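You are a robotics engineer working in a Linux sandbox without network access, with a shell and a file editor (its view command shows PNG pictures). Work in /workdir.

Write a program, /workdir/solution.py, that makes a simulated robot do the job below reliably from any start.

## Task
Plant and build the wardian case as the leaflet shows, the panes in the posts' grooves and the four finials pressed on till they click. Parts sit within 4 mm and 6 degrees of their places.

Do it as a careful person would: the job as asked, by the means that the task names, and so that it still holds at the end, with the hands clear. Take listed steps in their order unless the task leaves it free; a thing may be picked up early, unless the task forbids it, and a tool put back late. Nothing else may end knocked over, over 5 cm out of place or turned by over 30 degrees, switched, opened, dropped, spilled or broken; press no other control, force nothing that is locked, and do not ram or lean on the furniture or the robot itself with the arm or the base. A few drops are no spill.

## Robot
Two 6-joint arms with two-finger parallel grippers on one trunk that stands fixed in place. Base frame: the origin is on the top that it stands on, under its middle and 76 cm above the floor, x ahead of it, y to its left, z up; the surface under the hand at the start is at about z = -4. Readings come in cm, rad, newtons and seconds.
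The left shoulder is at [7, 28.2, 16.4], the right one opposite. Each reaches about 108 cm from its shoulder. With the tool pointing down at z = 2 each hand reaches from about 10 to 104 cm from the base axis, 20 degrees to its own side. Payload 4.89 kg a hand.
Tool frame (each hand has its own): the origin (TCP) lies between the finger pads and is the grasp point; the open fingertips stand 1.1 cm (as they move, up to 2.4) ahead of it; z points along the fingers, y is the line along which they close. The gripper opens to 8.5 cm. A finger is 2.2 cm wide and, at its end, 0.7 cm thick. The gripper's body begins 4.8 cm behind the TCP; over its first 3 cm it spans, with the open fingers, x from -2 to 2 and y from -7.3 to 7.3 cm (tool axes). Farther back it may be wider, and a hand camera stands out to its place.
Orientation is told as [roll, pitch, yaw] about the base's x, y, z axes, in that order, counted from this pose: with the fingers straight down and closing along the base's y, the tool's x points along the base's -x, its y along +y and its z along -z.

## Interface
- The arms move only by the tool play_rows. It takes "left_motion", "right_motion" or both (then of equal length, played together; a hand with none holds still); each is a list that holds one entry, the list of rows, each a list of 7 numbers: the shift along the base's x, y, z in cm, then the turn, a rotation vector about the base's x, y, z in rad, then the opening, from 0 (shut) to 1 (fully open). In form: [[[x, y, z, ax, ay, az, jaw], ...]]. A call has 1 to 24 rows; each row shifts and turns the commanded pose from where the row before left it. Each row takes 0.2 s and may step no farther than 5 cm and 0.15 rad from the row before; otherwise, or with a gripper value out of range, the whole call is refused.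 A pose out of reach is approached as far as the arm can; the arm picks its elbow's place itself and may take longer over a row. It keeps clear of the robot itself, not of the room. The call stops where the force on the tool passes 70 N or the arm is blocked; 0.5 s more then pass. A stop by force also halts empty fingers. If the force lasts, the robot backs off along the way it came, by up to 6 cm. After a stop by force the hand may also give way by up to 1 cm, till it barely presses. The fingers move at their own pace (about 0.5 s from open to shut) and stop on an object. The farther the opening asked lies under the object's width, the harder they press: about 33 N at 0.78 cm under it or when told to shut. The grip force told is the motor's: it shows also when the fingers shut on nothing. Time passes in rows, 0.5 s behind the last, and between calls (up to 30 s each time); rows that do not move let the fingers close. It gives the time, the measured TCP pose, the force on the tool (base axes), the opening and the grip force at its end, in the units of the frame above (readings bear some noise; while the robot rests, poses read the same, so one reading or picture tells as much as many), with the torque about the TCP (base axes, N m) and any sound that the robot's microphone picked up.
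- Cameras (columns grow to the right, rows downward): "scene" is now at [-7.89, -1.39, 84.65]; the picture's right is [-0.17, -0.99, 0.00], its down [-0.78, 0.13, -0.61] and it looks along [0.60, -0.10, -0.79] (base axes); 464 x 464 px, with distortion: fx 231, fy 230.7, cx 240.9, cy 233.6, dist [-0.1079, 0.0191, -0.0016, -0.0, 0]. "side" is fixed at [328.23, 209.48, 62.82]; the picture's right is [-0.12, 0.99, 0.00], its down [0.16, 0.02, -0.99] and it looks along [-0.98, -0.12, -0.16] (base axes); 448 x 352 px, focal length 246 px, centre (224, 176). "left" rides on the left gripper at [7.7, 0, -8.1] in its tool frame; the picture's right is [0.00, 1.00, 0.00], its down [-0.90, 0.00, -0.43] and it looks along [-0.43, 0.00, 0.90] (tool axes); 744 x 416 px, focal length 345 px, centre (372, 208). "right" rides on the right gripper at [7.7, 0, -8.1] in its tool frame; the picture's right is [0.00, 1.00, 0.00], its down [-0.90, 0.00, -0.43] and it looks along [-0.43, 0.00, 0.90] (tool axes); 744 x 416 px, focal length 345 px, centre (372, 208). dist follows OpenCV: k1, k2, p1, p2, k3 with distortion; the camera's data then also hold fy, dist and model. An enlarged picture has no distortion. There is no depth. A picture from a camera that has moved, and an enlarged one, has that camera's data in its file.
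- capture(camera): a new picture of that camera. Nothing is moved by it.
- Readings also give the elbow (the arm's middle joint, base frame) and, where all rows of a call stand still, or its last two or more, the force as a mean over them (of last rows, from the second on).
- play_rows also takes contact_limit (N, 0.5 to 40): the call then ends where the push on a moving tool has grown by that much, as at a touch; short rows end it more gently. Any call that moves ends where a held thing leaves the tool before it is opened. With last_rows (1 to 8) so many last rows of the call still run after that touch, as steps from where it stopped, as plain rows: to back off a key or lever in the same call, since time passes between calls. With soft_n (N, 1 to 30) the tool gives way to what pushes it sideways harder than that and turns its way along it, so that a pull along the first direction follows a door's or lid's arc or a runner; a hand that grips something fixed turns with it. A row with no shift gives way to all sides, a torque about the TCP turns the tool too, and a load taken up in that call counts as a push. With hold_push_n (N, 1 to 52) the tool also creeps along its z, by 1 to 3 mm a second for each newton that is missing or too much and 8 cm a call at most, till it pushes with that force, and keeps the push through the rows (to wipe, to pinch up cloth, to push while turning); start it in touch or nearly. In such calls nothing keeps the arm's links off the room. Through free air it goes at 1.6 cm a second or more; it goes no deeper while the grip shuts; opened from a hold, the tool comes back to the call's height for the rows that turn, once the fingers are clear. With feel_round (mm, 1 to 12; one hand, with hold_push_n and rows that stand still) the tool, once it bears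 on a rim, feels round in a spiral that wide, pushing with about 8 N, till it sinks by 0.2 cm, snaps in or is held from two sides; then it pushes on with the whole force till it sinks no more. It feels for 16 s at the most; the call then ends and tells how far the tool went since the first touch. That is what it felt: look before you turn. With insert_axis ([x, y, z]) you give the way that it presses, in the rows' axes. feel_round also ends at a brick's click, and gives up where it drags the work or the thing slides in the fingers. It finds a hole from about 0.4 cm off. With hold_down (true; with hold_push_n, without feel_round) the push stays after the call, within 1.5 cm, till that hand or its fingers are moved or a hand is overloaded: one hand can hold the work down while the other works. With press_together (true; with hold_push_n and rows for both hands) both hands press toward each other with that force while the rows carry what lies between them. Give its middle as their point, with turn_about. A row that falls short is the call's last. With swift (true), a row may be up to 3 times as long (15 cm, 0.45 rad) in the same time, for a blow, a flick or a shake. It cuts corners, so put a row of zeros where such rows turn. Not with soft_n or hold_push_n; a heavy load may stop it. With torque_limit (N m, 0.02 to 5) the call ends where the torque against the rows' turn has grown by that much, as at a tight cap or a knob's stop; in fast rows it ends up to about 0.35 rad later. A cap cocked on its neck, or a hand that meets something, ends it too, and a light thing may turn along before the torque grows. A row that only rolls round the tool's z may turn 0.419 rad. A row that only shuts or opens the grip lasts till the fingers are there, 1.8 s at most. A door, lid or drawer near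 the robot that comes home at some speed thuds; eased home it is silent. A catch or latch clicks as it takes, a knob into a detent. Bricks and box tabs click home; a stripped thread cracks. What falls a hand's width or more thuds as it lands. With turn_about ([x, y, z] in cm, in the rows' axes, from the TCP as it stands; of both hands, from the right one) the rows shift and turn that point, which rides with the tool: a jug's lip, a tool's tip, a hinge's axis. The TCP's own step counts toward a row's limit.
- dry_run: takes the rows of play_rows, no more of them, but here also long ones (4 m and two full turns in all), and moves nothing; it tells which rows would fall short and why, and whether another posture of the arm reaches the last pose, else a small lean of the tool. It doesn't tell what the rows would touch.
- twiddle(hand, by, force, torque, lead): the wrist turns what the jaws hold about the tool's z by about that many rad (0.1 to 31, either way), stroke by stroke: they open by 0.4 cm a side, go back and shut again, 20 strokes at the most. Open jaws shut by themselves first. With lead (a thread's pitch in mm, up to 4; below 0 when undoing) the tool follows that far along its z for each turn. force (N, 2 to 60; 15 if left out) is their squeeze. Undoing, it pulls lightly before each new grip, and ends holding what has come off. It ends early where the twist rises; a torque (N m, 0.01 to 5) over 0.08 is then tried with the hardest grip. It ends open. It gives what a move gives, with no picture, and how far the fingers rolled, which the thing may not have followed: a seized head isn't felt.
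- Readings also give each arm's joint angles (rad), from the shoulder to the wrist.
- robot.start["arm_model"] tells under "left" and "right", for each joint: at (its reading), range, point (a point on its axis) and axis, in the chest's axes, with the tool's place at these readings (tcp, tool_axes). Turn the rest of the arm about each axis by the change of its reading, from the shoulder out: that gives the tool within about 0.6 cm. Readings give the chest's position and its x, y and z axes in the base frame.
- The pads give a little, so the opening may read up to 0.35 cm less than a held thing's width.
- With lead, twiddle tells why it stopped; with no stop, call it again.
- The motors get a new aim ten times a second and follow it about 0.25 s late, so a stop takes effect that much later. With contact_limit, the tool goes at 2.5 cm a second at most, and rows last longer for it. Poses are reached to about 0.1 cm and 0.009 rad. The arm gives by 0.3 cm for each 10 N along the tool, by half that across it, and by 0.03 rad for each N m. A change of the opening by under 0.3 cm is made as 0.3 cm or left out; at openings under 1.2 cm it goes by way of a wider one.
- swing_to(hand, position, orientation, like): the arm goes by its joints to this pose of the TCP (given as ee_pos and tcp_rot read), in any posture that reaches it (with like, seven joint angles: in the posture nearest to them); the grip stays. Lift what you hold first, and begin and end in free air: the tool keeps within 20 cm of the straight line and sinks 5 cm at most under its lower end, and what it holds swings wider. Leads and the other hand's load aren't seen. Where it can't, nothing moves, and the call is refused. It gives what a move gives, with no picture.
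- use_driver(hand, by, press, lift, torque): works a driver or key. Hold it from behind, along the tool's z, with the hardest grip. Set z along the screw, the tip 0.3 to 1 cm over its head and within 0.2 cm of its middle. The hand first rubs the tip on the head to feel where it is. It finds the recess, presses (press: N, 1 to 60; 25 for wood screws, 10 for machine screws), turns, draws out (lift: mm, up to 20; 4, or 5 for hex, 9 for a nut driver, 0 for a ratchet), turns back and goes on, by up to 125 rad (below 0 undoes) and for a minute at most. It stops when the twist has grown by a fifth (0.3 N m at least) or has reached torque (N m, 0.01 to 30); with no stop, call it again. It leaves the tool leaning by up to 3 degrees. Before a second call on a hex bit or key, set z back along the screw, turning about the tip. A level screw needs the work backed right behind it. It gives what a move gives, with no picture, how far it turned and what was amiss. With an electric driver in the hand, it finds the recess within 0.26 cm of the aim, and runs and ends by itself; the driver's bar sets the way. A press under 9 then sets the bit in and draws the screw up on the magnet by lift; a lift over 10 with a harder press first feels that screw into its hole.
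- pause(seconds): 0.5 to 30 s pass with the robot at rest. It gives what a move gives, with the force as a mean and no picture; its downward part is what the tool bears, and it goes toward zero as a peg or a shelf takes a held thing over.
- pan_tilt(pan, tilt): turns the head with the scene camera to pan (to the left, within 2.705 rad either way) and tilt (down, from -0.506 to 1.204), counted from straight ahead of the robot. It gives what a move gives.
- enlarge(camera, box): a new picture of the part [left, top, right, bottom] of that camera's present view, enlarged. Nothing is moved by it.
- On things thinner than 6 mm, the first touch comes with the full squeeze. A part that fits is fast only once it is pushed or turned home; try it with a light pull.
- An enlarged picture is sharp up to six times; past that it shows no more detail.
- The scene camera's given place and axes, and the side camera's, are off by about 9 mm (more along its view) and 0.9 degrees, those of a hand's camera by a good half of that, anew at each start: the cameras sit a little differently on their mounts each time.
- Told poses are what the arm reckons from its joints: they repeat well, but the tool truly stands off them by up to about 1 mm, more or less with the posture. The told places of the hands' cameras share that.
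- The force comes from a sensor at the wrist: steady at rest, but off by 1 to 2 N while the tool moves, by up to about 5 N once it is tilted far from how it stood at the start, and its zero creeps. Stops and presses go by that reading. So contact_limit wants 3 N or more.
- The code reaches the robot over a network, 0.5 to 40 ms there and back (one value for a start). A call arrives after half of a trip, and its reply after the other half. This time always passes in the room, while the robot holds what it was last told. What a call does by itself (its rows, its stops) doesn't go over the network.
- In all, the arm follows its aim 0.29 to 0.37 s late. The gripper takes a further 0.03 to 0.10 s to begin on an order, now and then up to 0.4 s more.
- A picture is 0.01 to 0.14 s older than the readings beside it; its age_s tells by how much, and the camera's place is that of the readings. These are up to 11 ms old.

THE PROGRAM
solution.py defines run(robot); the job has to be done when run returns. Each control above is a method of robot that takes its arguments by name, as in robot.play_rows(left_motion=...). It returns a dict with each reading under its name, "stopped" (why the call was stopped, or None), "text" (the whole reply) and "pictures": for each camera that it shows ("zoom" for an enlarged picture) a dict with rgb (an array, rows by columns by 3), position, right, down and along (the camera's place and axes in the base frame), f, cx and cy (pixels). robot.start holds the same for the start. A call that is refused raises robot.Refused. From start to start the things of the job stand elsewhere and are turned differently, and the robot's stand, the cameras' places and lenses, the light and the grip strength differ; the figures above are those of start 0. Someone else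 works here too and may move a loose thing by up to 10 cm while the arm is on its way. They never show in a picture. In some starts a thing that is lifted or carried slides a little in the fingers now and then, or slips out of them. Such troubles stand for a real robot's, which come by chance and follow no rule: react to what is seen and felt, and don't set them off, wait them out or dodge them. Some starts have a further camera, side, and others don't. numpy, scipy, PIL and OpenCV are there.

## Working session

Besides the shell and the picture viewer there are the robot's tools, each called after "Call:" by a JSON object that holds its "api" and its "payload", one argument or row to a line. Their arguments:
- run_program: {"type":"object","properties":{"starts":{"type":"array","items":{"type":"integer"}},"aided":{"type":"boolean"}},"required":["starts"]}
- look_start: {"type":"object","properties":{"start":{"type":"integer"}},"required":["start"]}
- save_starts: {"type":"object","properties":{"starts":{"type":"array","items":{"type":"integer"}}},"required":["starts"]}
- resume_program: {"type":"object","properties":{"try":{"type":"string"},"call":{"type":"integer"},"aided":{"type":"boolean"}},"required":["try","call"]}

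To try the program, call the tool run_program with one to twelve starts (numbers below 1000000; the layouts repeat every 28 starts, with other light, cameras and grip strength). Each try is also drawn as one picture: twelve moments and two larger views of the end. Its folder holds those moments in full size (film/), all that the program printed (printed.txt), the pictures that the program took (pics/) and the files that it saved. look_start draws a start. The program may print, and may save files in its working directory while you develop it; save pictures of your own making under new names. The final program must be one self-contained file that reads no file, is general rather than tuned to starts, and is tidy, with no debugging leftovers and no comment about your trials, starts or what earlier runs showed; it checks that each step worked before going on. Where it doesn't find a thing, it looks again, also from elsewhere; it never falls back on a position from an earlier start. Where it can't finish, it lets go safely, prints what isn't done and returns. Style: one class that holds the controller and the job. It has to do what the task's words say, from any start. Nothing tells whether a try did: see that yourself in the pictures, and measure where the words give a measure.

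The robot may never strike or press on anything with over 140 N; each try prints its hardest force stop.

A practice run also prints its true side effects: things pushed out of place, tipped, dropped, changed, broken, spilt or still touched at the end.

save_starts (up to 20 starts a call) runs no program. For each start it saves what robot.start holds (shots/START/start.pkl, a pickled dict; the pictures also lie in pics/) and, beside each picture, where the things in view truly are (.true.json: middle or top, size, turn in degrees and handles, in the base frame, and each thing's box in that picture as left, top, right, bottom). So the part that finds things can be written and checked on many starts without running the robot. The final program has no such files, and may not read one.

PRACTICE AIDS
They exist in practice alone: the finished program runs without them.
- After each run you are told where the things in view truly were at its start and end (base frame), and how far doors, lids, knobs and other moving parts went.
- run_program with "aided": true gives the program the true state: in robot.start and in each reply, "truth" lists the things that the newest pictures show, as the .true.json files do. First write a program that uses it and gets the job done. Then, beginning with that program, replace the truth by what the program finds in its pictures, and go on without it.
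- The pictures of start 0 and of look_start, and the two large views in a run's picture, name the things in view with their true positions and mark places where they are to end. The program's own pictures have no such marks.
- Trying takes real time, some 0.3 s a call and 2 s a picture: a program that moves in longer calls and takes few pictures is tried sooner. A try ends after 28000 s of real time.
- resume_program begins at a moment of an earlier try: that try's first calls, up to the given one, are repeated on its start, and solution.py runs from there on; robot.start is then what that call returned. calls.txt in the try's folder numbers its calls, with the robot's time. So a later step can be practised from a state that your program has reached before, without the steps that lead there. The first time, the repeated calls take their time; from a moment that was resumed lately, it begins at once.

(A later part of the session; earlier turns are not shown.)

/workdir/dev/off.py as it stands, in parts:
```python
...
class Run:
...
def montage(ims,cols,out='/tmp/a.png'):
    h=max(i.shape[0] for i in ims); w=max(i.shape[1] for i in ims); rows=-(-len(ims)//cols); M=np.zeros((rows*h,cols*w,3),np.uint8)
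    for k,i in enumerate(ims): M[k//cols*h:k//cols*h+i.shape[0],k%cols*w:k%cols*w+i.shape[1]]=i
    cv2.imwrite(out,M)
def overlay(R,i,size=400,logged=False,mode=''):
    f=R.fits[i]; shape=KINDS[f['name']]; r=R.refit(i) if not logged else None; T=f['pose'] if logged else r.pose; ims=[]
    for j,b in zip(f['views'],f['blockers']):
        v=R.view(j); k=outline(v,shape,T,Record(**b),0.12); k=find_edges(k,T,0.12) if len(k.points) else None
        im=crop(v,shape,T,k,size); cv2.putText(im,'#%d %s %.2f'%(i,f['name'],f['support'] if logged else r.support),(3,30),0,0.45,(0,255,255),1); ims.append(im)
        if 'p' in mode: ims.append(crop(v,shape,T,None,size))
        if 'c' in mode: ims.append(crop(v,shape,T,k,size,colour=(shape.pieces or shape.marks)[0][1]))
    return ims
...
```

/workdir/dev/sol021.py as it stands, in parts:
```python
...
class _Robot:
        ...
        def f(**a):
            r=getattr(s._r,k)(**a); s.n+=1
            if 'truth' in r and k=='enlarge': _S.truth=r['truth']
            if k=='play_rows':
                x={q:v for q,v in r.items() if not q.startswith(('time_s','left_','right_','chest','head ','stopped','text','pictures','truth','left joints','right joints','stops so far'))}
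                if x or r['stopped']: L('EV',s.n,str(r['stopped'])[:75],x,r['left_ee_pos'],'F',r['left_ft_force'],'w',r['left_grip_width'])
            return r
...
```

```bash
cd /workdir; python3 dev/lg.py 021_start14 480 760 | cut -c1-190; echo; python3 dev/lg.py 021_start15 560 900 | cut -c1-190; cat dev/off.py
```

```text
481.1 tool [93.73 0.67 4.8] z [0.47 0. -0.88] x [-0.88 -0. -0.47] w 0.28 16.8
490 #122 held long pane 0.26/0.68 [404, 554] [62.29 -1.62 15.84] yaw -80.2 tilt 0.3 err [0.01 -0.16 -0.41] 100.0 0
514 #124 look long pane 0.87/0.89 [291, 18]
513.8 take call 285 long pane
518 #125 loca long pane 0.93 [320] [94.27 -7.34 1.33] yaw 0.2 tilt 0.8 err [0.08 0.02 -0.01] 180.0 0
528 #126 loca long pane 0.82 [258] [94.26 -7.36 1.34] yaw 0.1 tilt 0.0 err [0.07 -0. -0.01] 180.0 0
529.2 tool [91.57 -7.31 4.83] z [0.46 0. -0.89] x [-0.89 -0.01 -0.46] w 0.28 16.1
538 #128 held long pane 0.49/0.68 [356, 536] [62.32 7.7 15.39] yaw -79.9 tilt 0.4 err [0.03 -0.04 -0.76] 100.0 0
564 #130 look long pane 0.77/0.79 [268, 11]
563.7 take call 310 short pane
569 #131 loca short pane 0.94 [241] [80.2 -7.33 1.36] yaw 0.2 tilt 0.6 err [0.01 0.02 0.01] -180.0 0
576 #132 loca short pane 0.91 [251] [80.2 -7.35 1.37] yaw -0.4 tilt 0.3 err [0.01 0.01 0.02] -180.0 0
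577.2 tool [80.19 -7.34 4.99] z [-0. -0. -1.] x [-1. -0. -0.] w 0.28 15.7
586 #134 held short pane 0.50/0.67 [339, 439] [55.8 3.34 19.02] yaw 90.5 tilt 0.9 err [0.01 0.2 -1.13] -90.0 1
609 #136 look short pane 0.53/0.69 [160, 212] [55.76 3.14 3.23] yaw 90.2 tilt 0.5 err [-0.03 0.1 -0.52] -90.0 0
608.9 take call 334 short pane
618 #137 loca short pane 0.85 [151] [55.79 3.14 3.23] yaw 90.0 tilt 0.2 err [0. 0.1 -0.52] -90.0 0
626 #138 loca short pane 0.88 [103] [55.81 3.14 3.23] yaw 90.2 tilt 0.1 err [0.02 0.1 -0.52] -90.0 0
627.5 tool [55.78 3.1 6.8] z [0.01 -0. -1.] x [0. 1. -0.] w 0.28 15.9
633 #140 held short pane 0.52/0.70 [347, 430] [55.8 3.03 19.52] yaw 90.4 tilt 0.8 err [0.11 -0.01 -1.23] -90.0 1
656 #142 look short pane 0.55/0.75 [160, 212] [55.79 3.14 3.28] yaw 90.0 tilt 0.3 err [0.01 0. -0.47] -90.0 0
655.9 take call 359 short pane
658 #143 loca short pane 0.83 [200] [55.86 3.15 3.28] yaw 89.7 tilt 0.8 err [0.07 0.01 -0.47] -90.0 0
665 #144 loca short pane 0.87 [190] [55.81 3.15 3.28] yaw 89.7 tilt 0.1 err [0.02 0.01 -0.47] -90.0 0
666.1 tool [55.9 3.14 6.88] z [-0. 0. -1.] x [0.01 1. 0.] w 0.28 15.8
678 #146 held short pane 0.45/0.66 [318, 431] [55.77 3.2 19.56] yaw -89.7 tilt 0.7 err [-0.01 0.16 -1.19] 90.0 1
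701 #148 look short pane 0.57/0.75 [199, 170] [55.79 3.06 3.22] yaw -90.5 tilt 0.1 err [0. 0.02 -0.53] 89.0 0
700.9 take call 384 short pane
703 #149 loca short pane 0.82 [203] [55.81 3.06 3.22] yaw -90.6 tilt 0.2 err [0.02 0.02 -0.53] 89.0 0
711 #150 loca short pane 0.89 [185] [55.82 3.06 3.22] yaw -90.6 tilt 0.4 err [0.03 0.02 -0.52] 89.0 0
712.9 tool [55.78 3.08 6.85] z [0. -0.01 -1.] x [-0.01 -1. 0.] w 0.28 16.3
718 #152 held short pane 0.53/0.68 [318, 438] [55.68 3.11 19.52] yaw -89.8 tilt 0.4 err [-0.01 -0.03 -1.13] 90.0 0
741 #154 look short pane 0.55/0.75 [158, 182] [55.76 3.08 3.23] yaw -89.8 tilt 0.5 err [-0.03 -0.06 -0.52] 90.0 0
740.9 take call 409 short pane
750 #155 loca short pane 0.89 [134] [55.73 3.08 3.23] yaw -90.1 tilt 0.5 err [-0.05 -0.06 -0.52] 90.0 0
759 #156 loca short pane 0.87 [116] [55.75 3.07 3.23] yaw -90.0 tilt 0.1 err [-0.04 -0.07 -0.52] 90.0 0

568.4 EV 314 row 8 touch w {} [68.86, 3.27, 10.31] F [-2.8, -0.1, -3.2] w 0.36
575 #130 look short pane 0.25/0.42 [159, 204] [68.81 3.33 3.57] yaw -88.0 tilt 1.3 err [0.32 -0.05 -0.21] 97.0 0
574.6 take call 319 short pane
580 #131 loca short pane 0.92 [199] [80.19 -7.38 1.39] yaw -0.1 tilt 0.1 err [0. -0.06 0.01] 180.0 0
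586 #132 loca short pane 0.92 [205] [80.19 -7.43 1.38] yaw -0.8 tilt 0.3 err [0. -0.11 0.01] 180.0 0
587.8 tool [79.08 -7.39 4.91] z [0. 0.01 -1.] x [-1. 0. -0.] w 0.27 17.8
596 #134 held short pane 0.80/0.88 [198, 406] [55.72 3.31 20.26] yaw 90.3 tilt 0.7 err [0.03 0.03 -0.12] -89.0 0
601.3 EV 333 row 11 touch {} [55.99, 1.94, 15.75] F [0.0, 0.7, 0.5] w 0.27
614 #136 held short pane 0.64/0.80 [257, 409] [55.67 3.31 20.34] yaw -89.5 tilt 1.5 err [-0.02 0.03 -0.04] 91.0 1
619.6 EV 342 row 9 touch w {} [55.84, 4.33, 15.91] F [0.0, 0.3, 2.7] w 0.27
632 #138 held short pane 0.78/0.83 [189, 404]
636.6 EV 350 row 11 touch {} [55.9, 2.06, 15.78] F [-0.4, 0.4, 0.2] w 0.27
643 #140 held short pane 0.80/0.89 [185, 408] [55.67 3.3 20.31] yaw 90.1 tilt 1.6 err [0.08 0.02 -0.06] -90.0 2
647.5 EV 357 row 12 touch {} [55.76, 2.02, 15.71] F [-0.6, 0.7, 1.6] w 0.27
660 #142 held short pane 0.61/0.81 [228, 406] [55.61 3.14 20.38] yaw -90.1 tilt 1.5 err [0.02 -0.04 -0.1] 90.0 1
665.1 EV 365 row 9 touch w {} [55.97, 4.38, 15.82] F [0.0, 0.7, 2.6] w 0.27
677 #144 held short pane 0.75/0.83 [194, 405] [55.7 3.24 20.23] yaw 90.0 tilt 0.4 err [0.11 0.06 -0.15] -90.0 0
684.5 EV 376 row 12 touch {} [55.88, 1.9, 15.63] F [-0.6, 0.5, 0.3] w 0.27
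689.3 TROUBLE put the short pane does not go into its seat
689.3 back_off call 377
693.6 EV 379 row 21 touch {} [79.12, -7.31, 6.19] F [-0.6, 0.1, 1.6] w 0.27
700.9 survey call 381
721.4 parts [('finial', [51.5, 4.2, -2.1]), ('finial', [50.4, -13.6, -2.1]), ('finial', [32.4, 6.9, -2.1]), ('finial', [32.4, -10.9, -2.1]), ('roof', [39.6, 3.8, 0.7])] lacking {}
721.4 take call 395 short pane
728 #162 loca short pane 0.63 [253] [80.12 -7.03 1.48] yaw -0.3 tilt 11.5 err [0.23 0.29 -0.7] 180.0 14
729 #163 loca short pane 0.81 [246] [79.9 -7.55 1.45] yaw -0.9 tilt 2.0 err [0.01 -0.23 -0.73] 180.0 14
736 #164 loca short pane 0.86 [244] [79.89 -7.45 1.45] yaw -0.9 tilt 0.4 err [0.01 -0.13 -0.73] 180.0 14
737.0 tool [80.8 -7.46 5.01] z [0.18 0.01 -0.98] x [-0.98 0.01 -0.18] w 0.33 17.9
746 #166 held short pane 0.27/0.39 [338, 423] [55.5 2.76 18.29] yaw -89.8 tilt 6.4 err [-0.09 -0.02 0.22] 90.0 18
748.2 EV 410 row 10 touch {} [55.81, 2.09, 18.94] F [-0.3, 1.4, 1.9] w 0.27
754 #168 held short pane 0.39/0.51 [277, 429] [55.73 2.94 19.97] yaw -90.3 tilt 8.1 err [-0.16 -0.24 -0.21] 89.0 12
760.9 EV 420 row 10 touch {} [55.87, 1.51, 17.88] F [0.0, 0.5, 0.8] w 0.27
773 #170 held short pane 0.37/0.71 [305, 425] [55.56 2.94 20.43] yaw 88.8 tilt 2.2 err [0.07 0.06 -0.05] -90.0 3
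780.4 EV 431 row 11 touch {} [55.98, 5.27, 17.63] F [-0.6, 0.7, 1.6] w 0.27
786 #172 held short pane 0.78/0.79 [306, 418]
796.7 EV 439 row 24 touch {} [55.81, 5.23, 9.12] F [0.0, 0.9, 1.8] w 0.33
806 #174 look short pane 0.66/0.68 [285, 327]
806.0 take call 444 frame
810 #175 loca frame 0.91 [852] [62.39 -12.64 -1.16] yaw 0.1 tilt 0.1 err [0. -0.02 0.06] 180.0 0
820 #176 loca frame 0.90 [695] [62.39 -12.66 -1.16] yaw 0.0 tilt 0.1 err [-0. -0.04 0.06] 180.0 0
821.5 tool [62.47 -17.3 0.53] z [-0. 0. -1.] x [-1. 0. 0.] w 1.89 22.5
830 #178 held frame 0.82/0.83 [716, 746]
841.8 EV 464 row 10 touch {} [62.49, -1.55, 12.0] F [0.4, 0.9, 1.0] w 1.92
844 #180 held frame 0.58/0.81 [677, 544] [62.43 3.11 10.55] yaw -0.2 tilt 3.4 err [0.04 0.03 0.07] 180.0 3
853 #182 held frame 0.83/0.84 [673, 745]
864.9 EV 476 row 7 touch w {} [62.47, -1.43, 12.14] F [0.0, 0.5, 1.9] w 1.92
867 #184 held frame 0.70/0.77 [673, 537] [62.38 3.11 10.54] yaw 0.1 tilt 1.5 err [-0.01 0.03 0.06] 180.0 1
876 #186 held frame 0.77/0.84 [655, 742] [62.33 3.27 16.27] yaw 80.1 tilt 0.6 err [0.04 -0.01 0.09] -100.0 0
888.0 EV 488 row 7 touch w {} [62.6, -1.55, 12.12] F [-0.4, 0.5, 1.8] w 1.92
890 #188 held frame 0.79/0.81 [673, 540]
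899 #190 held frame 0.81/0.84 [673, 742]
import sys,glob,pickle,cv2,numpy as np
sys.path.insert(0,'/workdir/dev')
import main
from main import *
np.set_printoptions(precision=2,suppress=True,linewidth=200)
class Run:
    def __init__(s,name):
        s.dir='/workdir/runs/'+name; s.log=pickle.load(open(s.dir+'/log.pkl','rb'))
        s.files=sorted(glob.glob(s.dir+'/pics/*_zoom.png'),key=lambda f:int(f.split('/')[-1].split('_')[0])); s.cache={}; s.fits=s.log['fits']; s.kit=s.log['kit']
    def view(s,i):
        if i not in s.cache:
            v=Record(**s.log['views'][i]); v.id=i; v.rgb=cv2.imread(s.files[i])[...,::-1].copy(); v.maps={}
            develop(v,v.ref); s.cache[i]=v
        return s.cache[i]
    def refit(s,i,**k):
        f=dict(s.fits[i]); f.update(k)
        return fit([s.view(j) for j in f['views']],[Record(**b) for b in f['blockers']],KINDS[f['name']],f['guesses'],f['reach'],f['slack'],f['frame'])
def crop(v,shape,T,line=None,size=420,plain=False,colour=None,margin=0.8):
    p=project(v,moved(T,shape.corners)); sc=v.f/norm(moved(T,shape.middle)-v.pose[:3,3])
    c=(p.min(0)+p.max(0))/2; h=(p.max(0)-p.min(0)).max()/2+margin*sc; k=size/(2*h)
    M=np.array([[k,0,size/2-k*c[0]],[0,k,size/2-k*c[1]]])
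    src=v.rgb[...,::-1] if not colour else np.uint8(255*likeness(v,colour))[...,None].repeat(3,2)
    im=cv2.warpAffine(np.ascontiguousarray(src),M,(size,size),flags=cv2.INTER_CUBIC)
    if line is not None and not plain:
        q=project(v,moved(T,line.points))
        miss=np.abs(((q-line.edges)*line.normals).sum(1))/line.scale
        for a,e,w,m in zip(q,line.edges,line.worth,miss):
            cv2.circle(im,tuple(np.int32((a*k+M[:,2])*8)),9,(0,255,0) if w>0.5 and m<0.09 else (0,0,255),-1,cv2.LINE_AA,3)
    cv2.putText(im,'v%d %s %.0fpx/cm'%(v.id,v.camera,sc),(3,14),0,0.45,(0,255,255),1)
    return im
def montage(ims,cols,out='/tmp/a.png'):
    h=max(i.shape[0] for i in ims); w=max(i.shape[1] for i in ims); rows=-(-len(ims)//cols); M=np.zeros((rows*h,cols*w,3),np.uint8)
    for k,i in enumerate(ims): M[k//cols*h:k//cols*h+i.shape[0],k%cols*w:k%cols*w+i.shape[1]]=i
    cv2.imwrite(out,M)
def overlay(R,i,size=400,logged=False,mode=''):
    f=R.fits[i]; shape=KINDS[f['name']]; r=R.refit(i) if not logged else None; T=f['pose'] if logged else r.pose; ims=[]
    for j,b in zip(f['views'],f['blockers']):
        v=R.view(j); k=outline(v,shape,T,Record(**b),0.12); k=find_edges(k,T,0.12) if len(k.points) else None
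        im=crop(v,shape,T,k,size); cv2.putText(im,'#%d %s %.2f'%(i,f['name'],f['support'] if logged else r.support),(3,30),0,0.45,(0,255,255),1); ims.append(im)
        if 'p' in mode: ims.append(crop(v,shape,T,None,size))
        if 'c' in mode: ims.append(crop(v,shape,T,k,size,colour=(shape.pieces or shape.marks)[0][1]))
    return ims
if __name__=='__main__':
    # off.py RUN cols size mode fitids...   (vN = whole view; mode l logged, p plain too, c colour map too)
    R=Run(sys.argv[1]); cols,size,mode=int(sys.argv[2]),int(sys.argv[3]),sys.argv[4]; ims=[]
    for a in sys.argv[5:]:
        if a[0]=='v':
            im=R.view(int(a[1:])).rgb[...,::-1].copy(); im=cv2.resize(im,None,fx=size/im.shape[1],fy=size/im.shape[1],interpolation=cv2.INTER_AREA); cv2.putText(im,a,(3,14),0,0.5,(0,255,255),1); ims.append(im)
        else: ims+=overlay(R,int(a),size,'l' in mode,mode)
    montage(ims,cols)
```

```bash
cd /workdir; python3 dev/lg.py 021_start15 330 576 | cut -c1-190; cd dev; python3 off.py 021_start14 4 420 lp 134 136 138 135
```

```text
334 #94 loca post 0.89 [133] [90.69 8.97 3.02] yaw 0.0 tilt 0.1 err [-0. -0.01 -0.06] 180.0 0
335.2 tool [90.47 8.98 5.48] z [0.17 0. -0.99] x [-0.99 -0. -0.17] w 1.89 23.5
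344 #96 held post 0.65/0.66 [145, 97]
350.6 EV 186 row 20 touch {} [55.53, -1.39, 6.76] F [-0.3, 0.2, 2.0] w 1.89
355 #98 held post 0.49/0.59 [138, 2] [55.71 -1.41 4.08] yaw 0.0 tilt 0.2 err [-0.08 0.01 0.01] 180.0 0
360 #100 look post 0.91/0.91 [114, 92]
359.6 take call 193 post
364 #101 loca post 0.91 [129] [96.87 8.95 3.08] yaw -0.1 tilt 0.2 err [-0.02 -0.03 -0.] 180.0 0
373 #102 loca post 0.88 [146] [96.88 8.95 3.08] yaw -0.1 tilt 0.1 err [-0.01 -0.03 -0.] 180.0 0
374.9 tool [96.33 8.9 5.44] z [0.33 -0. -0.94] x [-0.94 -0. -0.33] w 1.89 22.6
384 #104 held post 0.65/0.72 [138, 114] [55.76 7.69 11.43] yaw -80.5 tilt 0.5 err [-0.03 0.01 0.05] 100.0 1
394.0 EV 213 row 23 touch {} [55.14, 7.88, 6.43] F [0.3, 0.8, 2.3] w 1.89
403 #106 look post 0.92/0.93 [129, 53]
402.8 take call 218 long pane
408 #107 loca long pane 0.89 [283] [94.23 0.61 1.38] yaw -0.1 tilt 0.7 err [0.04 -0.07 0.01] 180.0 0
417 #108 loca long pane 0.71 [258] [94.22 0.57 1.38] yaw -0.8 tilt 0.2 err [0.03 -0.11 0.] 180.0 0
418.1 tool [93.67 0.6 4.86] z [0.47 0. -0.88] x [-0.88 0. -0.47] w 0.27 17.9
427 #110 held long pane 0.73/0.80 [352, 525] [62.31 -1.45 16.22] yaw -79.4 tilt 0.4 err [0.02 -0.03 0.04] 101.0 1
443.2 EV 239 row 24 touch {} [61.86, -1.33, 7.27] F [-0.4, 0.2, 2.6] w 0.27
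453 #112 look long pane 0.73/0.86 [124] [62.39 -1.41 3.75] yaw 0.1 tilt 0.2 err [-0. 0.01 -0.02] -180.0 0
452.6 take call 244 long pane
457 #113 loca long pane 0.90 [296] [94.2 -7.39 1.38] yaw -0.3 tilt 0.7 err [0.01 -0.07 -0.] 180.0 0
465 #114 loca long pane 0.67 [253] [94.19 -7.44 1.38] yaw -0.8 tilt 0.4 err [-0. -0.12 -0.] 180.0 0
466.2 tool [91.43 -7.38 4.8] z [0.46 -0. -0.89] x [-0.89 0. -0.46] w 0.27 17.7
476 #116 held long pane 0.30/0.79 [369, 512] [62.22 7.76 16.] yaw -81.0 tilt 3.8 err [-0.17 -0.02 0.02] 100.0 4
491.3 EV 262 row 19 touch {} [59.36, 7.87, 8.15] F [-1.0, 0.5, 3.0] w 0.27
499 #118 look long pane 0.70/0.80 [176, 6] [62.38 7.75 3.83] yaw -0.8 tilt 0.2 err [-0.31 -0.14 -2.95] -180.0 53
499.3 take call 267 short pane
503 #119 loca short pane 0.94 [230] [80.17 0.65 1.44] yaw -0.0 tilt 0.2 err [-0.02 -0.03 0.06] 180.0 0
512 #120 loca short pane 0.94 [231] [80.17 0.6 1.43] yaw -0.5 tilt 0.3 err [-0.02 -0.08 0.06] 180.0 0
513.9 tool [80.14 0.6 5.1] z [0.01 -0. -1.] x [-1. -0. -0.01] w 0.27 17.8
522 #122 held short pane 0.55/0.82 [261, 442] [68.96 3. 19.81] yaw -89.3 tilt 0.5 err [-0.03 0.02 0.03] 91.0 1
524.1 EV 283 row 10 touch {} [69.2, 3.38, 17.4] F [0.7, 0.7, 1.1] w 0.27
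530 #124 held short pane 0.85/0.85 [297, 444]
536.9 EV 293 row 9 touch w {} [69.14, 3.31, 16.39] F [-1.3, 0.8, 1.2] w 0.27
542 #126 held short pane 0.85/0.85 [295, 444]
549.9 EV 303 row 9 touch w {} [69.24, 3.33, 16.38] F [0.1, 0.4, 1.8] w 0.27
555 #128 held short pane 0.84/0.85 [298, 444]
568.4 EV 314 row 8 touch w {} [68.86, 3.27, 10.31] F [-2.8, -0.1, -3.2] w 0.36
575 #130 look short pane 0.25/0.42 [159, 204] [68.81 3.33 3.57] yaw -88.0 tilt 1.3 err [0.32 -0.05 -0.21] 97.0 0
574.6 take call 319 short pane
```

View /tmp/a.png

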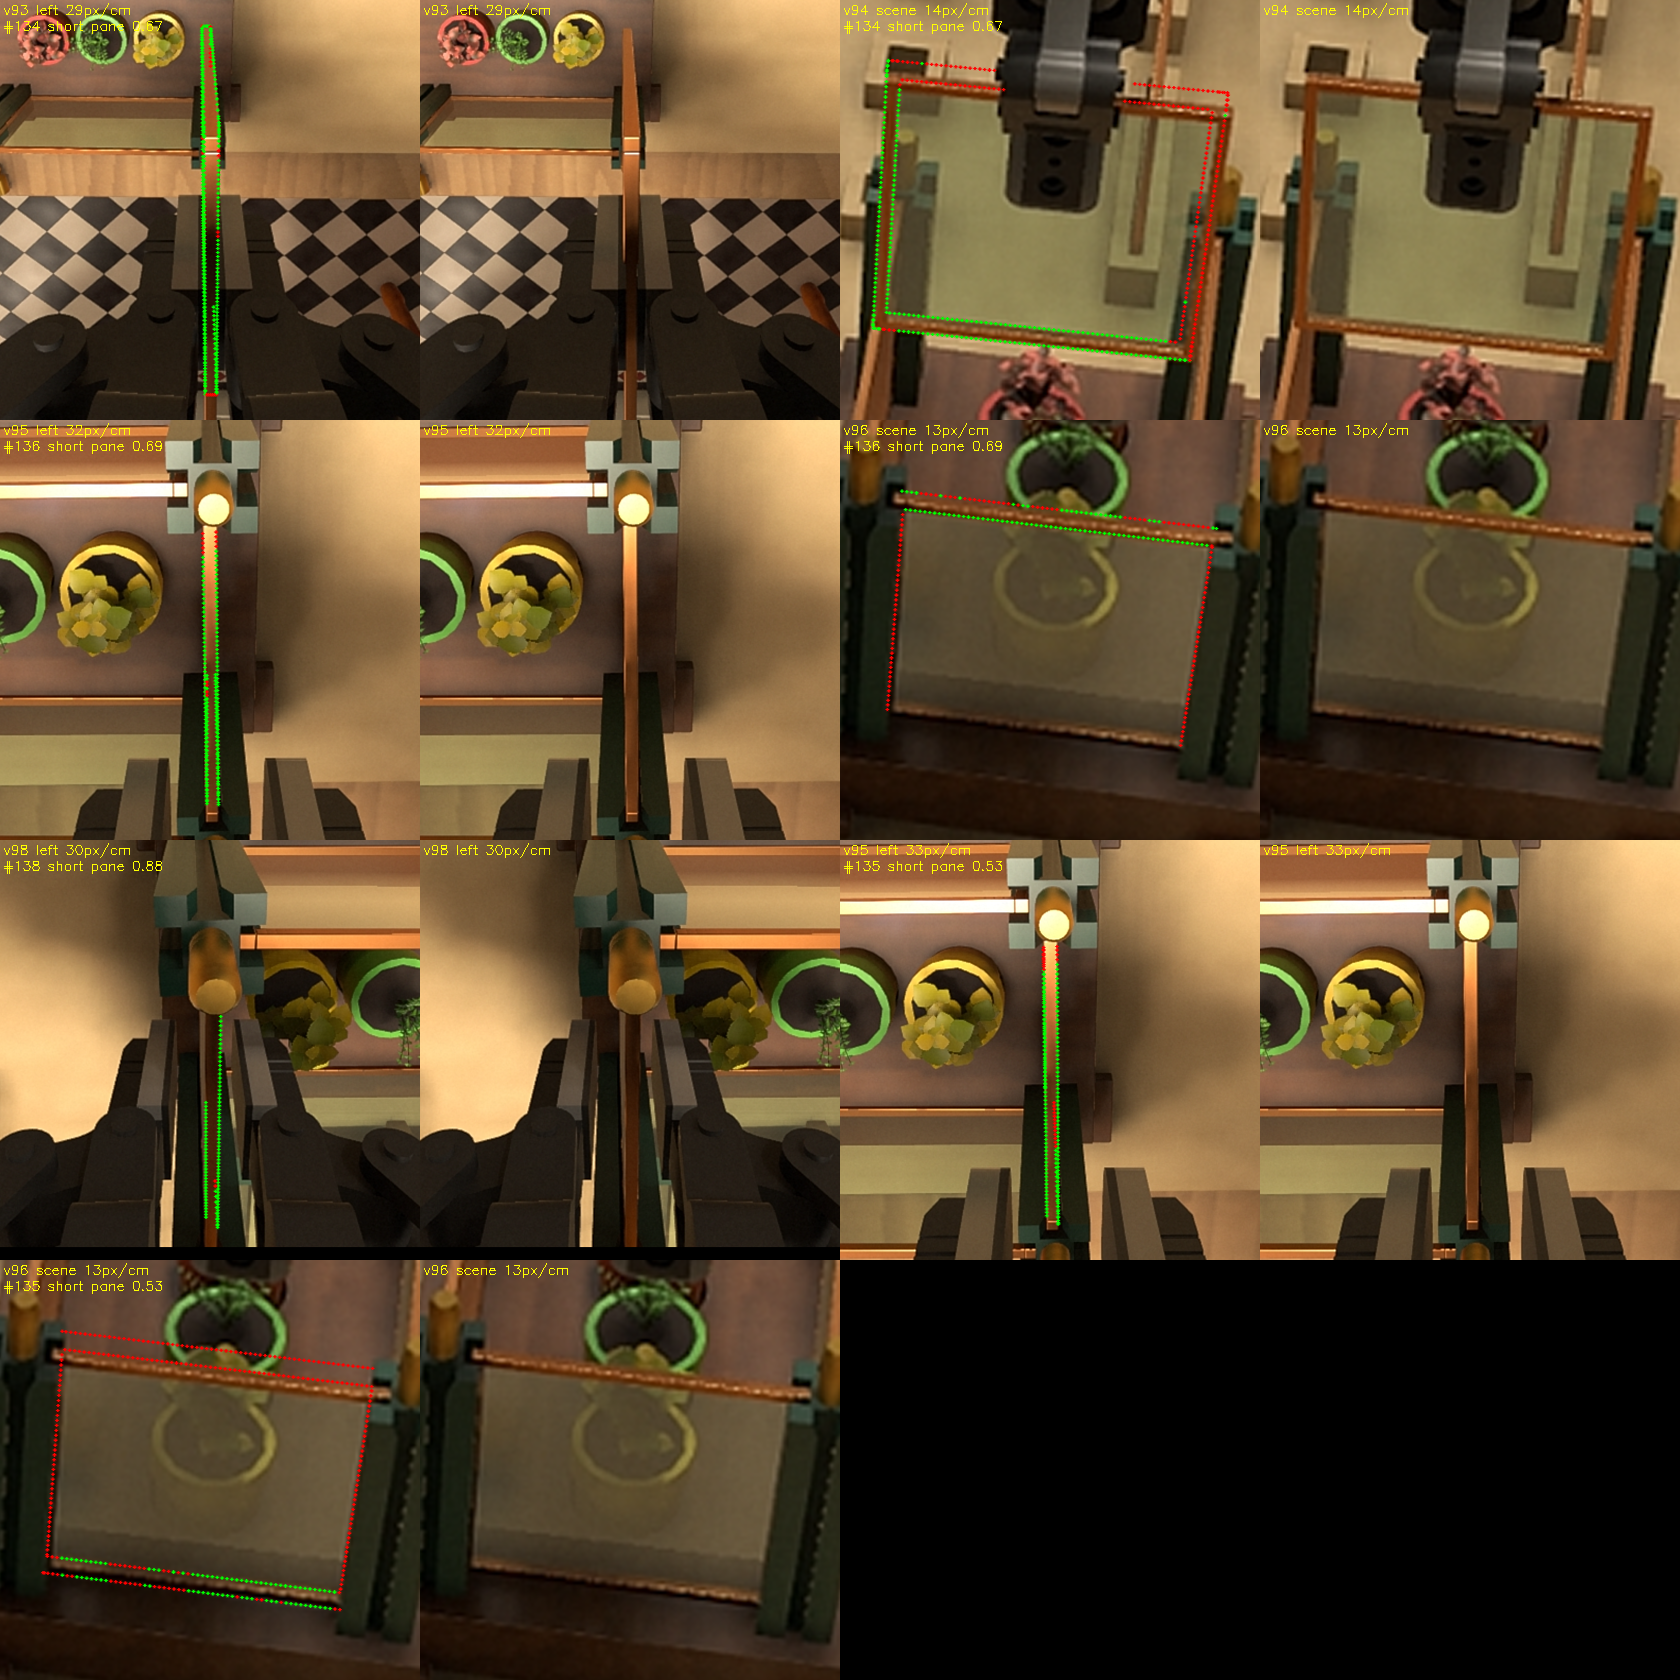

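```bash
cd /workdir; for d in runs/02[01]_start*; do echo -n "$d "; grep " kit " $d/log.txt | sed 's/array//g; s/  */ /g' | cut -d' ' -f4- | cut -c1-175; done
```

```text
runs/020_start0 [62.39 3.34 -0.46] yaw 0.00 {'left': (([ 0.36, -0.12, 0.77]), ([-0.06, 0.08, -0.11])), 'scene': (([-0.07, 0.2 , 0.72]), ([-0.55, -0.03, 0.18]))} {'left': ([0.21, 0.32, 0. ], d
runs/020_start11 [62.64 3.2 -0.35] yaw -0.05 {'left': (([ 0.39, 0.07, -0.79]), ([-0.39, -0.14, 0.08])), 'scene': (([ 0.44, 0.01, -1.91]), ([ 0.79, -0.91, -0. ]))} {'left': ([0.12, 0.28, 0. ], 
runs/020_start15 [62.37 3.18 -0.39] yaw -0.01 {'left': (([ 0.38, -0.46, -0.32]), ([-0.32, -0.1 , -0.12])), 'scene': (([-0.63, 0.18, -1.17]), ([ 0.16, -0.45, -0.57]))} {'left': ([0.16, 0.3 , 0.
runs/020_start2 [62.51 3.34 -0.37] yaw 0.04 {'left': (([ 0.46, -0.25, -0.4 ]), ([ 0.11, -0.47, -0.28])), 'scene': (([ 0.31, 0.34, -0.09]), ([ 0.47, -0.99, -0.49]))} {'left': ([0.18, 0.29, 0. 
runs/020_start20 [67.53 8.17 -0.38] yaw -0.03 {'left': (([ 0.28, -0.19, -0.18]), ([ 0.68, -0.21, 0.17])), 'scene': (([-0.22, 0.69, -0.45]), ([-0.19, 0.98, -0.88]))} {'left': ([0.17, 0.32, 0. ]
runs/020_start26 [62.59 3.14 -0.37] yaw 0.03 {'left': (([0.52, 0.59, 0.3 ]), ([-0.19, 0.32, 0.21])), 'scene': (([0.12, 0.53, 2.36]), ([-0.23, 0.73, -0.32]))} {'left': ([0.22, 0.33, 0. ], dtype
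runs/020_start3 [62.56 3.23 -0.43] yaw 0.04 {'left': (([-0.14, 0.03, -0.71]), ([-0.17, 0.1 , 0.48])), 'scene': (([-0.45, 0.13, -1.93]), ([ 0.11, -0.8 , 0.64]))} {'left': ([0.2 , 0.33, 0. ], d
runs/020_start4 [62.43 3.26 -0.39] yaw 0.05 {'left': (([ 0.49, 0.09, -0.09]), ([ 0.14, 0.15, -0.47])), 'scene': (([ 0.53, -0.43, 0.36]), ([ 0. , 0.08, -0.21]))} {'left': ([0.2 , 0.36, 0. ], d
runs/020_start5 [62.54 3.14 -0.35] yaw 0.20 {'left': (([-0.92, 0.35, -0.77]), ([-0.42, -0.25, 0.01])), 'scene': (([-0.13, 0.01, 0.94]), ([-0.18, 0.52, -0.73]))} {'left': ([0.13, 0.27, 0. ], d
runs/020_start6 [62.54 3.1 -0.36] yaw -0.01 {'left': (([ 0.2 , -0.2 , -0.53]), ([ 0.04, 0.04, -0.24])), 'scene': (([-0.1 , 1.36, -1.34]), ([-0.96, 0.29, 0.15]))} {'left': ([0.2 , 0.29, 0. ], 
runs/020_start8 [62.62 8.27 -0.43] yaw -0.05 {'left': (([-0.17, 0.43, -0.61]), ([ 0.32, -0.93, -0.21])), 'scene': (([-0.03, 0.01, -2. ]), ([ 0.15, 0.56, -0.08]))} {'left': ([0.15, 0.3 , 0. ],
runs/020_start9 [62.52 8.35 -0.44] yaw -0.01 {'left': (([0.48, 0.2 , 0.29]), ([ 0.14, -0.27, -0.43])), 'scene': (([-0.8 , -0.06, -0.7 ]), ([-0.32, -0.5 , 0.53]))} {'left': ([0.18, 0.32, 0. ],
runs/021_start1 [62.47 3.12 -0.4 ] yaw -0.06 {'left': (([ 0.54, 0.14, -0.67]), ([-0.41, -0.01, 0.34])), 'scene': (([ 0.11, -0.76, 1.65]), ([ 0.6 , -0.28, 0.35]))} {'left': ([0.12, 0.29, 0. ],
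runs/021_start10 [62.46 3.29 -0.47] yaw 0.04 {'left': (([-0.43, -0.16, 1.39]), ([0.36, 0.08, 0.15])), 'scene': (([-0.07, 0.3 , -1.11]), ([ 0.47, -0.12, -0.17]))} {'left': ([0.2 , 0.35, 0. ], d
runs/021_start12 [62.52 3.12 -0.43] yaw 0.05 {'left': (([-0.11, 0.67, 0.66]), ([ 0.08, 0.52, -0.32])), 'scene': (([ 0.61, 0.78, -0.01]), ([ 0.47, -0.26, 0.59]))} {'left': ([0.13, 0.31, 0. ], d
runs/021_start13 [62.64 3.17 -0.38] yaw -0.06 {'left': (([-0.13, -0.19, -0.36]), ([-0.23, 0.23, 0.31])), 'scene': (([-0.93, -0.21, 1.26]), ([ 0.62, -0.03, -0.36]))} {'left': ([0.19, 0.36, 0. ]
runs/021_start14 [62.39 3.14 -0.45] yaw -0.05 {'left': (([-0.2 , 0.15, -0.62]), ([ 0.13, -0.39, 0.35])), 'scene': (([-1.87, 8.02, 1.81]), ([ 2.6 , 0.56, -1.09]))} {'left': ([0.2 , 0.37, 0. ], 
runs/021_start15 [62.39 3.18 -0.42] yaw 0.00 {'left': (([ 0.4 , -0.42, -0.29]), ([-0.27, -0.12, -0.14])), 'scene': (([-0.69, 0.23, -1.09]), ([ 0.19, -0.42, -0.58]))} {'left': ([0.16, 0.3 , 0. 
runs/021_start16 [62.48 3.18 -0.33] yaw 0.08 {'left': (([-0.06, 0.24, -0.9 ]), ([-0.06, -0.37, 0.15])), 'scene': (([0.47, 0.03, 1.71]), ([-0.42, -0.07, 0.28]))} {'left': ([0.16, 0.32, 0. ], dt
runs/021_start17 [62.41 3.22 -0.42] yaw -0.04 {'left': (([ 0.21, -0.26, -0.35]), ([-0.13, 0.16, 0.67])), 'scene': (([-1.02, -0.07, -1.88]), ([-0.38, -0.15, 0.18]))} {'left': ([0.13, 0.33, 0. ]
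runs/021_start18 [62.43 3.21 -0.36] yaw -0.04 {'left': (([-0.01, -0.83, -0.69]), ([-0.01, -0.79, 0.14])), 'scene': (([ 0.43, -0.09, 0.83]), ([ 0.77, -0.44, -0.41]))} {'left': ([0.19, 0.34, 0. 
runs/021_start26 [62.58 3.14 -0.32] yaw 0.04 {'left': (([0.54, 0.52, 0.29]), ([-0.33, 0.29, 0.2 ])), 'scene': (([0.18, 0.59, 2.35]), ([-0.19, 0.7 , -0.34]))} {'left': ([0.22, 0.33, 0. ], dtype
runs/021_start4 [62.43 3.25 -0.4 ] yaw 0.02 {'left': (([ 0.46, 0.09, -0.07]), ([ 0.13, 0.18, -0.43])), 'scene': (([ 0.53, -0.41, 0.36]), ([ 0.01, 0.09, -0.18]))} {'left': ([0.2 , 0.36, 0. ], 
runs/021_start7 [62.61 3.25 -0.4 ] yaw 0.01 {'left': (([ 0.03, -0.55, 0.87]), ([-0.15, -0.06, -0.3 ])), 'scene': (([-0.21, 0.11, 0.88]), ([ 0.48, -0.15, -0.43]))} {'left': ([0.15, 0.3 , 0. ],
```

```bash
cd /workdir/dev; python3 - <<'E'
from off import *
for r in ('021_start14','021_start15'):
    R=Run(r)
    print([(i,round(f['support'],2),f['views']) for i,f in enumerate(R.fits) if f['caller']=='watch'])
R=Run('021_start14')
i=[i for i,f in enumerate(R.fits) if f['caller']=='watch'][-1]
print(R.fits[i]['pose'])
montage(overlay(R,i,700,True,'p'),2)
E
```

```text
[(1, np.float64(0.95), [2]), (2, np.float64(0.95), [3]), (3, np.float64(0.95), [4]), (4, np.float64(0.96), [5]), (5, np.float64(0.94), [6]), (6, np.float64(0.97), [7]), (7, np.float64(0.96), [8]), (8, np.float64(0.96), [9]), (9, np.float64(0.56), [10])]
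[(1, np.float64(0.96), [2]), (2, np.float64(0.95), [3]), (3, np.float64(0.97), [4]), (4, np.float64(0.97), [5]), (5, np.float64(0.95), [6]), (6, np.float64(0.97), [7]), (7, np.float64(0.96), [8]), (8, np.float64(0.94), [9]), (9, np.float64(0.96), [10])]
[[ 1.    0.01  0.05 63.91]
 [-0.01  1.   -0.01  2.41]
 [-0.05  0.01  1.    2.45]
 [ 0.    0.    0.    1.  ]]
```

View /tmp/a.png

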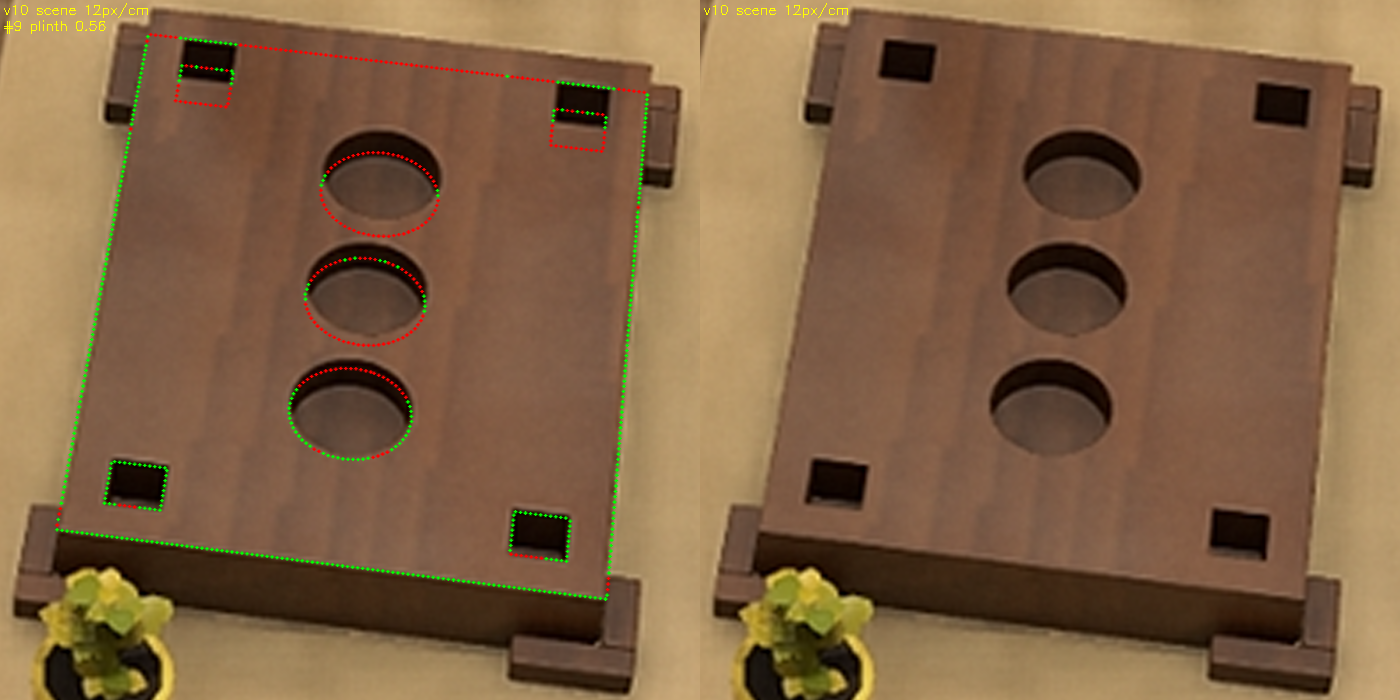

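```bash
cd /workdir/dev; python3 off.py 021_start15 4 400 lp 116 118; cd ..; python3 dev/lg.py 021_start18 | awk '/finial|EV|TROUBLE|tool/' | awk '$1>700 && $1<1000' | cut -c1-170
```

```text
709.2 EV 342 row 4 touch w {} [62.46, -1.59, 10.25] F [0.5, 0.5, 1.1] w 1.88
714.5 take call 347 finial
718 #262 loca finial 0.86 [67] [38.31 -13.18 -2.01] yaw -15.6 tilt 90.0 err [-0.02 0.02 0.05] 74.0 90
720 #263 loca finial 0.87 [67] [38.34 -13.19 -2.01] yaw -15.8 tilt 90.0 err [0.02 -0. 0.05] 74.0 90
730 #264 loca finial 0.86 [69] [38.33 -13.19 -2.01] yaw -16.0 tilt 90.0 err [0. 0. 0.05] 74.0 90
731.5 tool [38.76 -13.28 -0.] z [-0.33 0.09 -0.94] x [-0.9 0.26 0.35] w 1.48 39.3
744 #266 held finial 0.57/0.72 [68, 46] [68.95 7.78 15.18] yaw 66.5 tilt 0.2 err [0.03 0.07 -0.06] 61.0 2
758.3 EV 371 row 18 touch {} [67.14, 8.66, 10.94] F [-0.3, 2.7, 2.6] w 1.48
766 #268 look finial 0.81/0.81 [71]
766.2 click_home call 376 finial
774.7 EV 380 row 18 touch {'heard': 'snap'} [69.11, 7.94, 14.0] F [1.4, 0.2, 2.4] w 0.0
781.1 take call 381 finial
784 #269 loca finial 0.87 [67] [52.43 -9.57 -2.06] yaw -23.1 tilt 90.0 err [0. 0.02 -0.] 67.0 90
792 #270 loca finial 0.87 [68] [52.4 -9.55 -2.06] yaw -23.3 tilt 90.0 err [-0.03 0.04 -0.] 67.0 90
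793.8 tool [52.78 -9.71 -0.1] z [-0.31 0.14 -0.94] x [-0.86 0.37 0.34] w 1.48 38.8
805 #272 held finial 0.46/0.66 [69, 34] [55.7 -1.36 15.37] yaw 96.1 tilt 0.4 err [-0.02 0.04 -0.07] 91.0 0
809.9 EV 397 row 17 touch {} [54.81, 0.2, 10.77] F [0.5, 0.4, 3.2] w 1.48
818 #274 look finial 0.88/0.90 [70, 57]
817.6 click_home call 402 finial
827.4 EV 408 row 17 touch {'heard': 'snap'} [55.86, -1.28, 14.02] F [0.3, 0.6, 2.1] w 0.0
833.5 set_aside call 409 finial
833.5 take call 409 finial
838 #275 loca finial 0.87 [65] [20.51 7.41 -3.18] yaw -67.2 tilt 90.0 err [-35.32 8.8 -13.53] 117.0 0
841 #276 loca finial 0.86 [66] [20.5 7.45 -3.18] yaw -67.2 tilt 90.0 err [-35.32 8.84 -13.52] 117.0 0
850 #277 loca finial 0.87 [67] [20.48 7.46 -3.18] yaw -67.0 tilt 90.0 err [-35.34 8.85 -13.52] 117.0 0
851.9 tool [20.27 7.74 -1.51] z [0.01 0. -1.] x [-0.93 0.38 -0.] w 1.48 38.3
864.2 EV 425 row 13 touch {} [39.87, 9.11, -0.36] F [1.0, 0.7, 1.5] w 1.48
871.0 take call 428 finial
874 #278 loca finial 0.85 [64] [39.56 8.98 -2.01] yaw 45.3 tilt 90.0 err [-16.27 10.37 -12.35] 117.0 0
876 #279 loca finial 0.87 [66] [39.54 9. -2.01] yaw 45.3 tilt 90.0 err [-16.29 10.39 -12.35] 117.0 0
884 #280 loca finial 0.87 [69] [39.56 8.98 -2.] yaw 45.2 tilt 90.0 err [-16.27 10.37 -12.35] 117.0 0
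885.5 tool [39.82 9.24 -0.02] z [-0.25 -0.24 -0.94] x [-0.66 -0.67 0.35] w 1.48 39.1
897 #282 held finial 0.67/0.68 [69, 27]
905.7 EV 449 row 18 touch {} [53.82, 7.8, 10.71] F [-0.4, 2.6, 2.1] w 1.48
914 #284 look finial 0.81/0.82 [70]
913.7 click_home call 454 finial
923.8 EV 460 row 16 touch {'heard': 'snap'} [55.9, 7.94, 13.99] F [0.4, 0.8, 2.6] w 0.0
929.7 set_aside call 461 finial
929.7 take call 461 finial
934 #285 loca finial 0.84 [59] [66.89 15.43 -3.2] yaw -64.3 tilt 90.1 err [-0.04 0.03 -0.04] -64.0 90
944 #286 loca finial 0.84 [64] [66.91 15.45 -3.19] yaw -63.6 tilt 90.1 err [-0.02 0.04 -0.04] -64.0 90
945.9 tool [66.26 16.77 -1.21] z [0.2 -0.42 -0.89] x [-0.38 0.8 -0.46] w 1.44 38.7
949.5 EV 473 row 6 (left hand): the held thing left the tool; the commanded p {'heard': 'thud, thud'} [65.86, 16.93, 15.94] F [0.4, 0.8, 1.0] w 0.0
951.4 TROUBLE set_aside the finial slipped from the fingers
951.4 EV 474 None {'heard': 'thud, thud, thud, thud'} [65.86, 16.93, 15.93] F [0.6, 0.7, 1.0] w 1.27
999.8 parts [('roof', [30.9, -0.5, 0.8])] lacking {'finial': 1}
999.8 TROUBLE seat_one no finial was found
```

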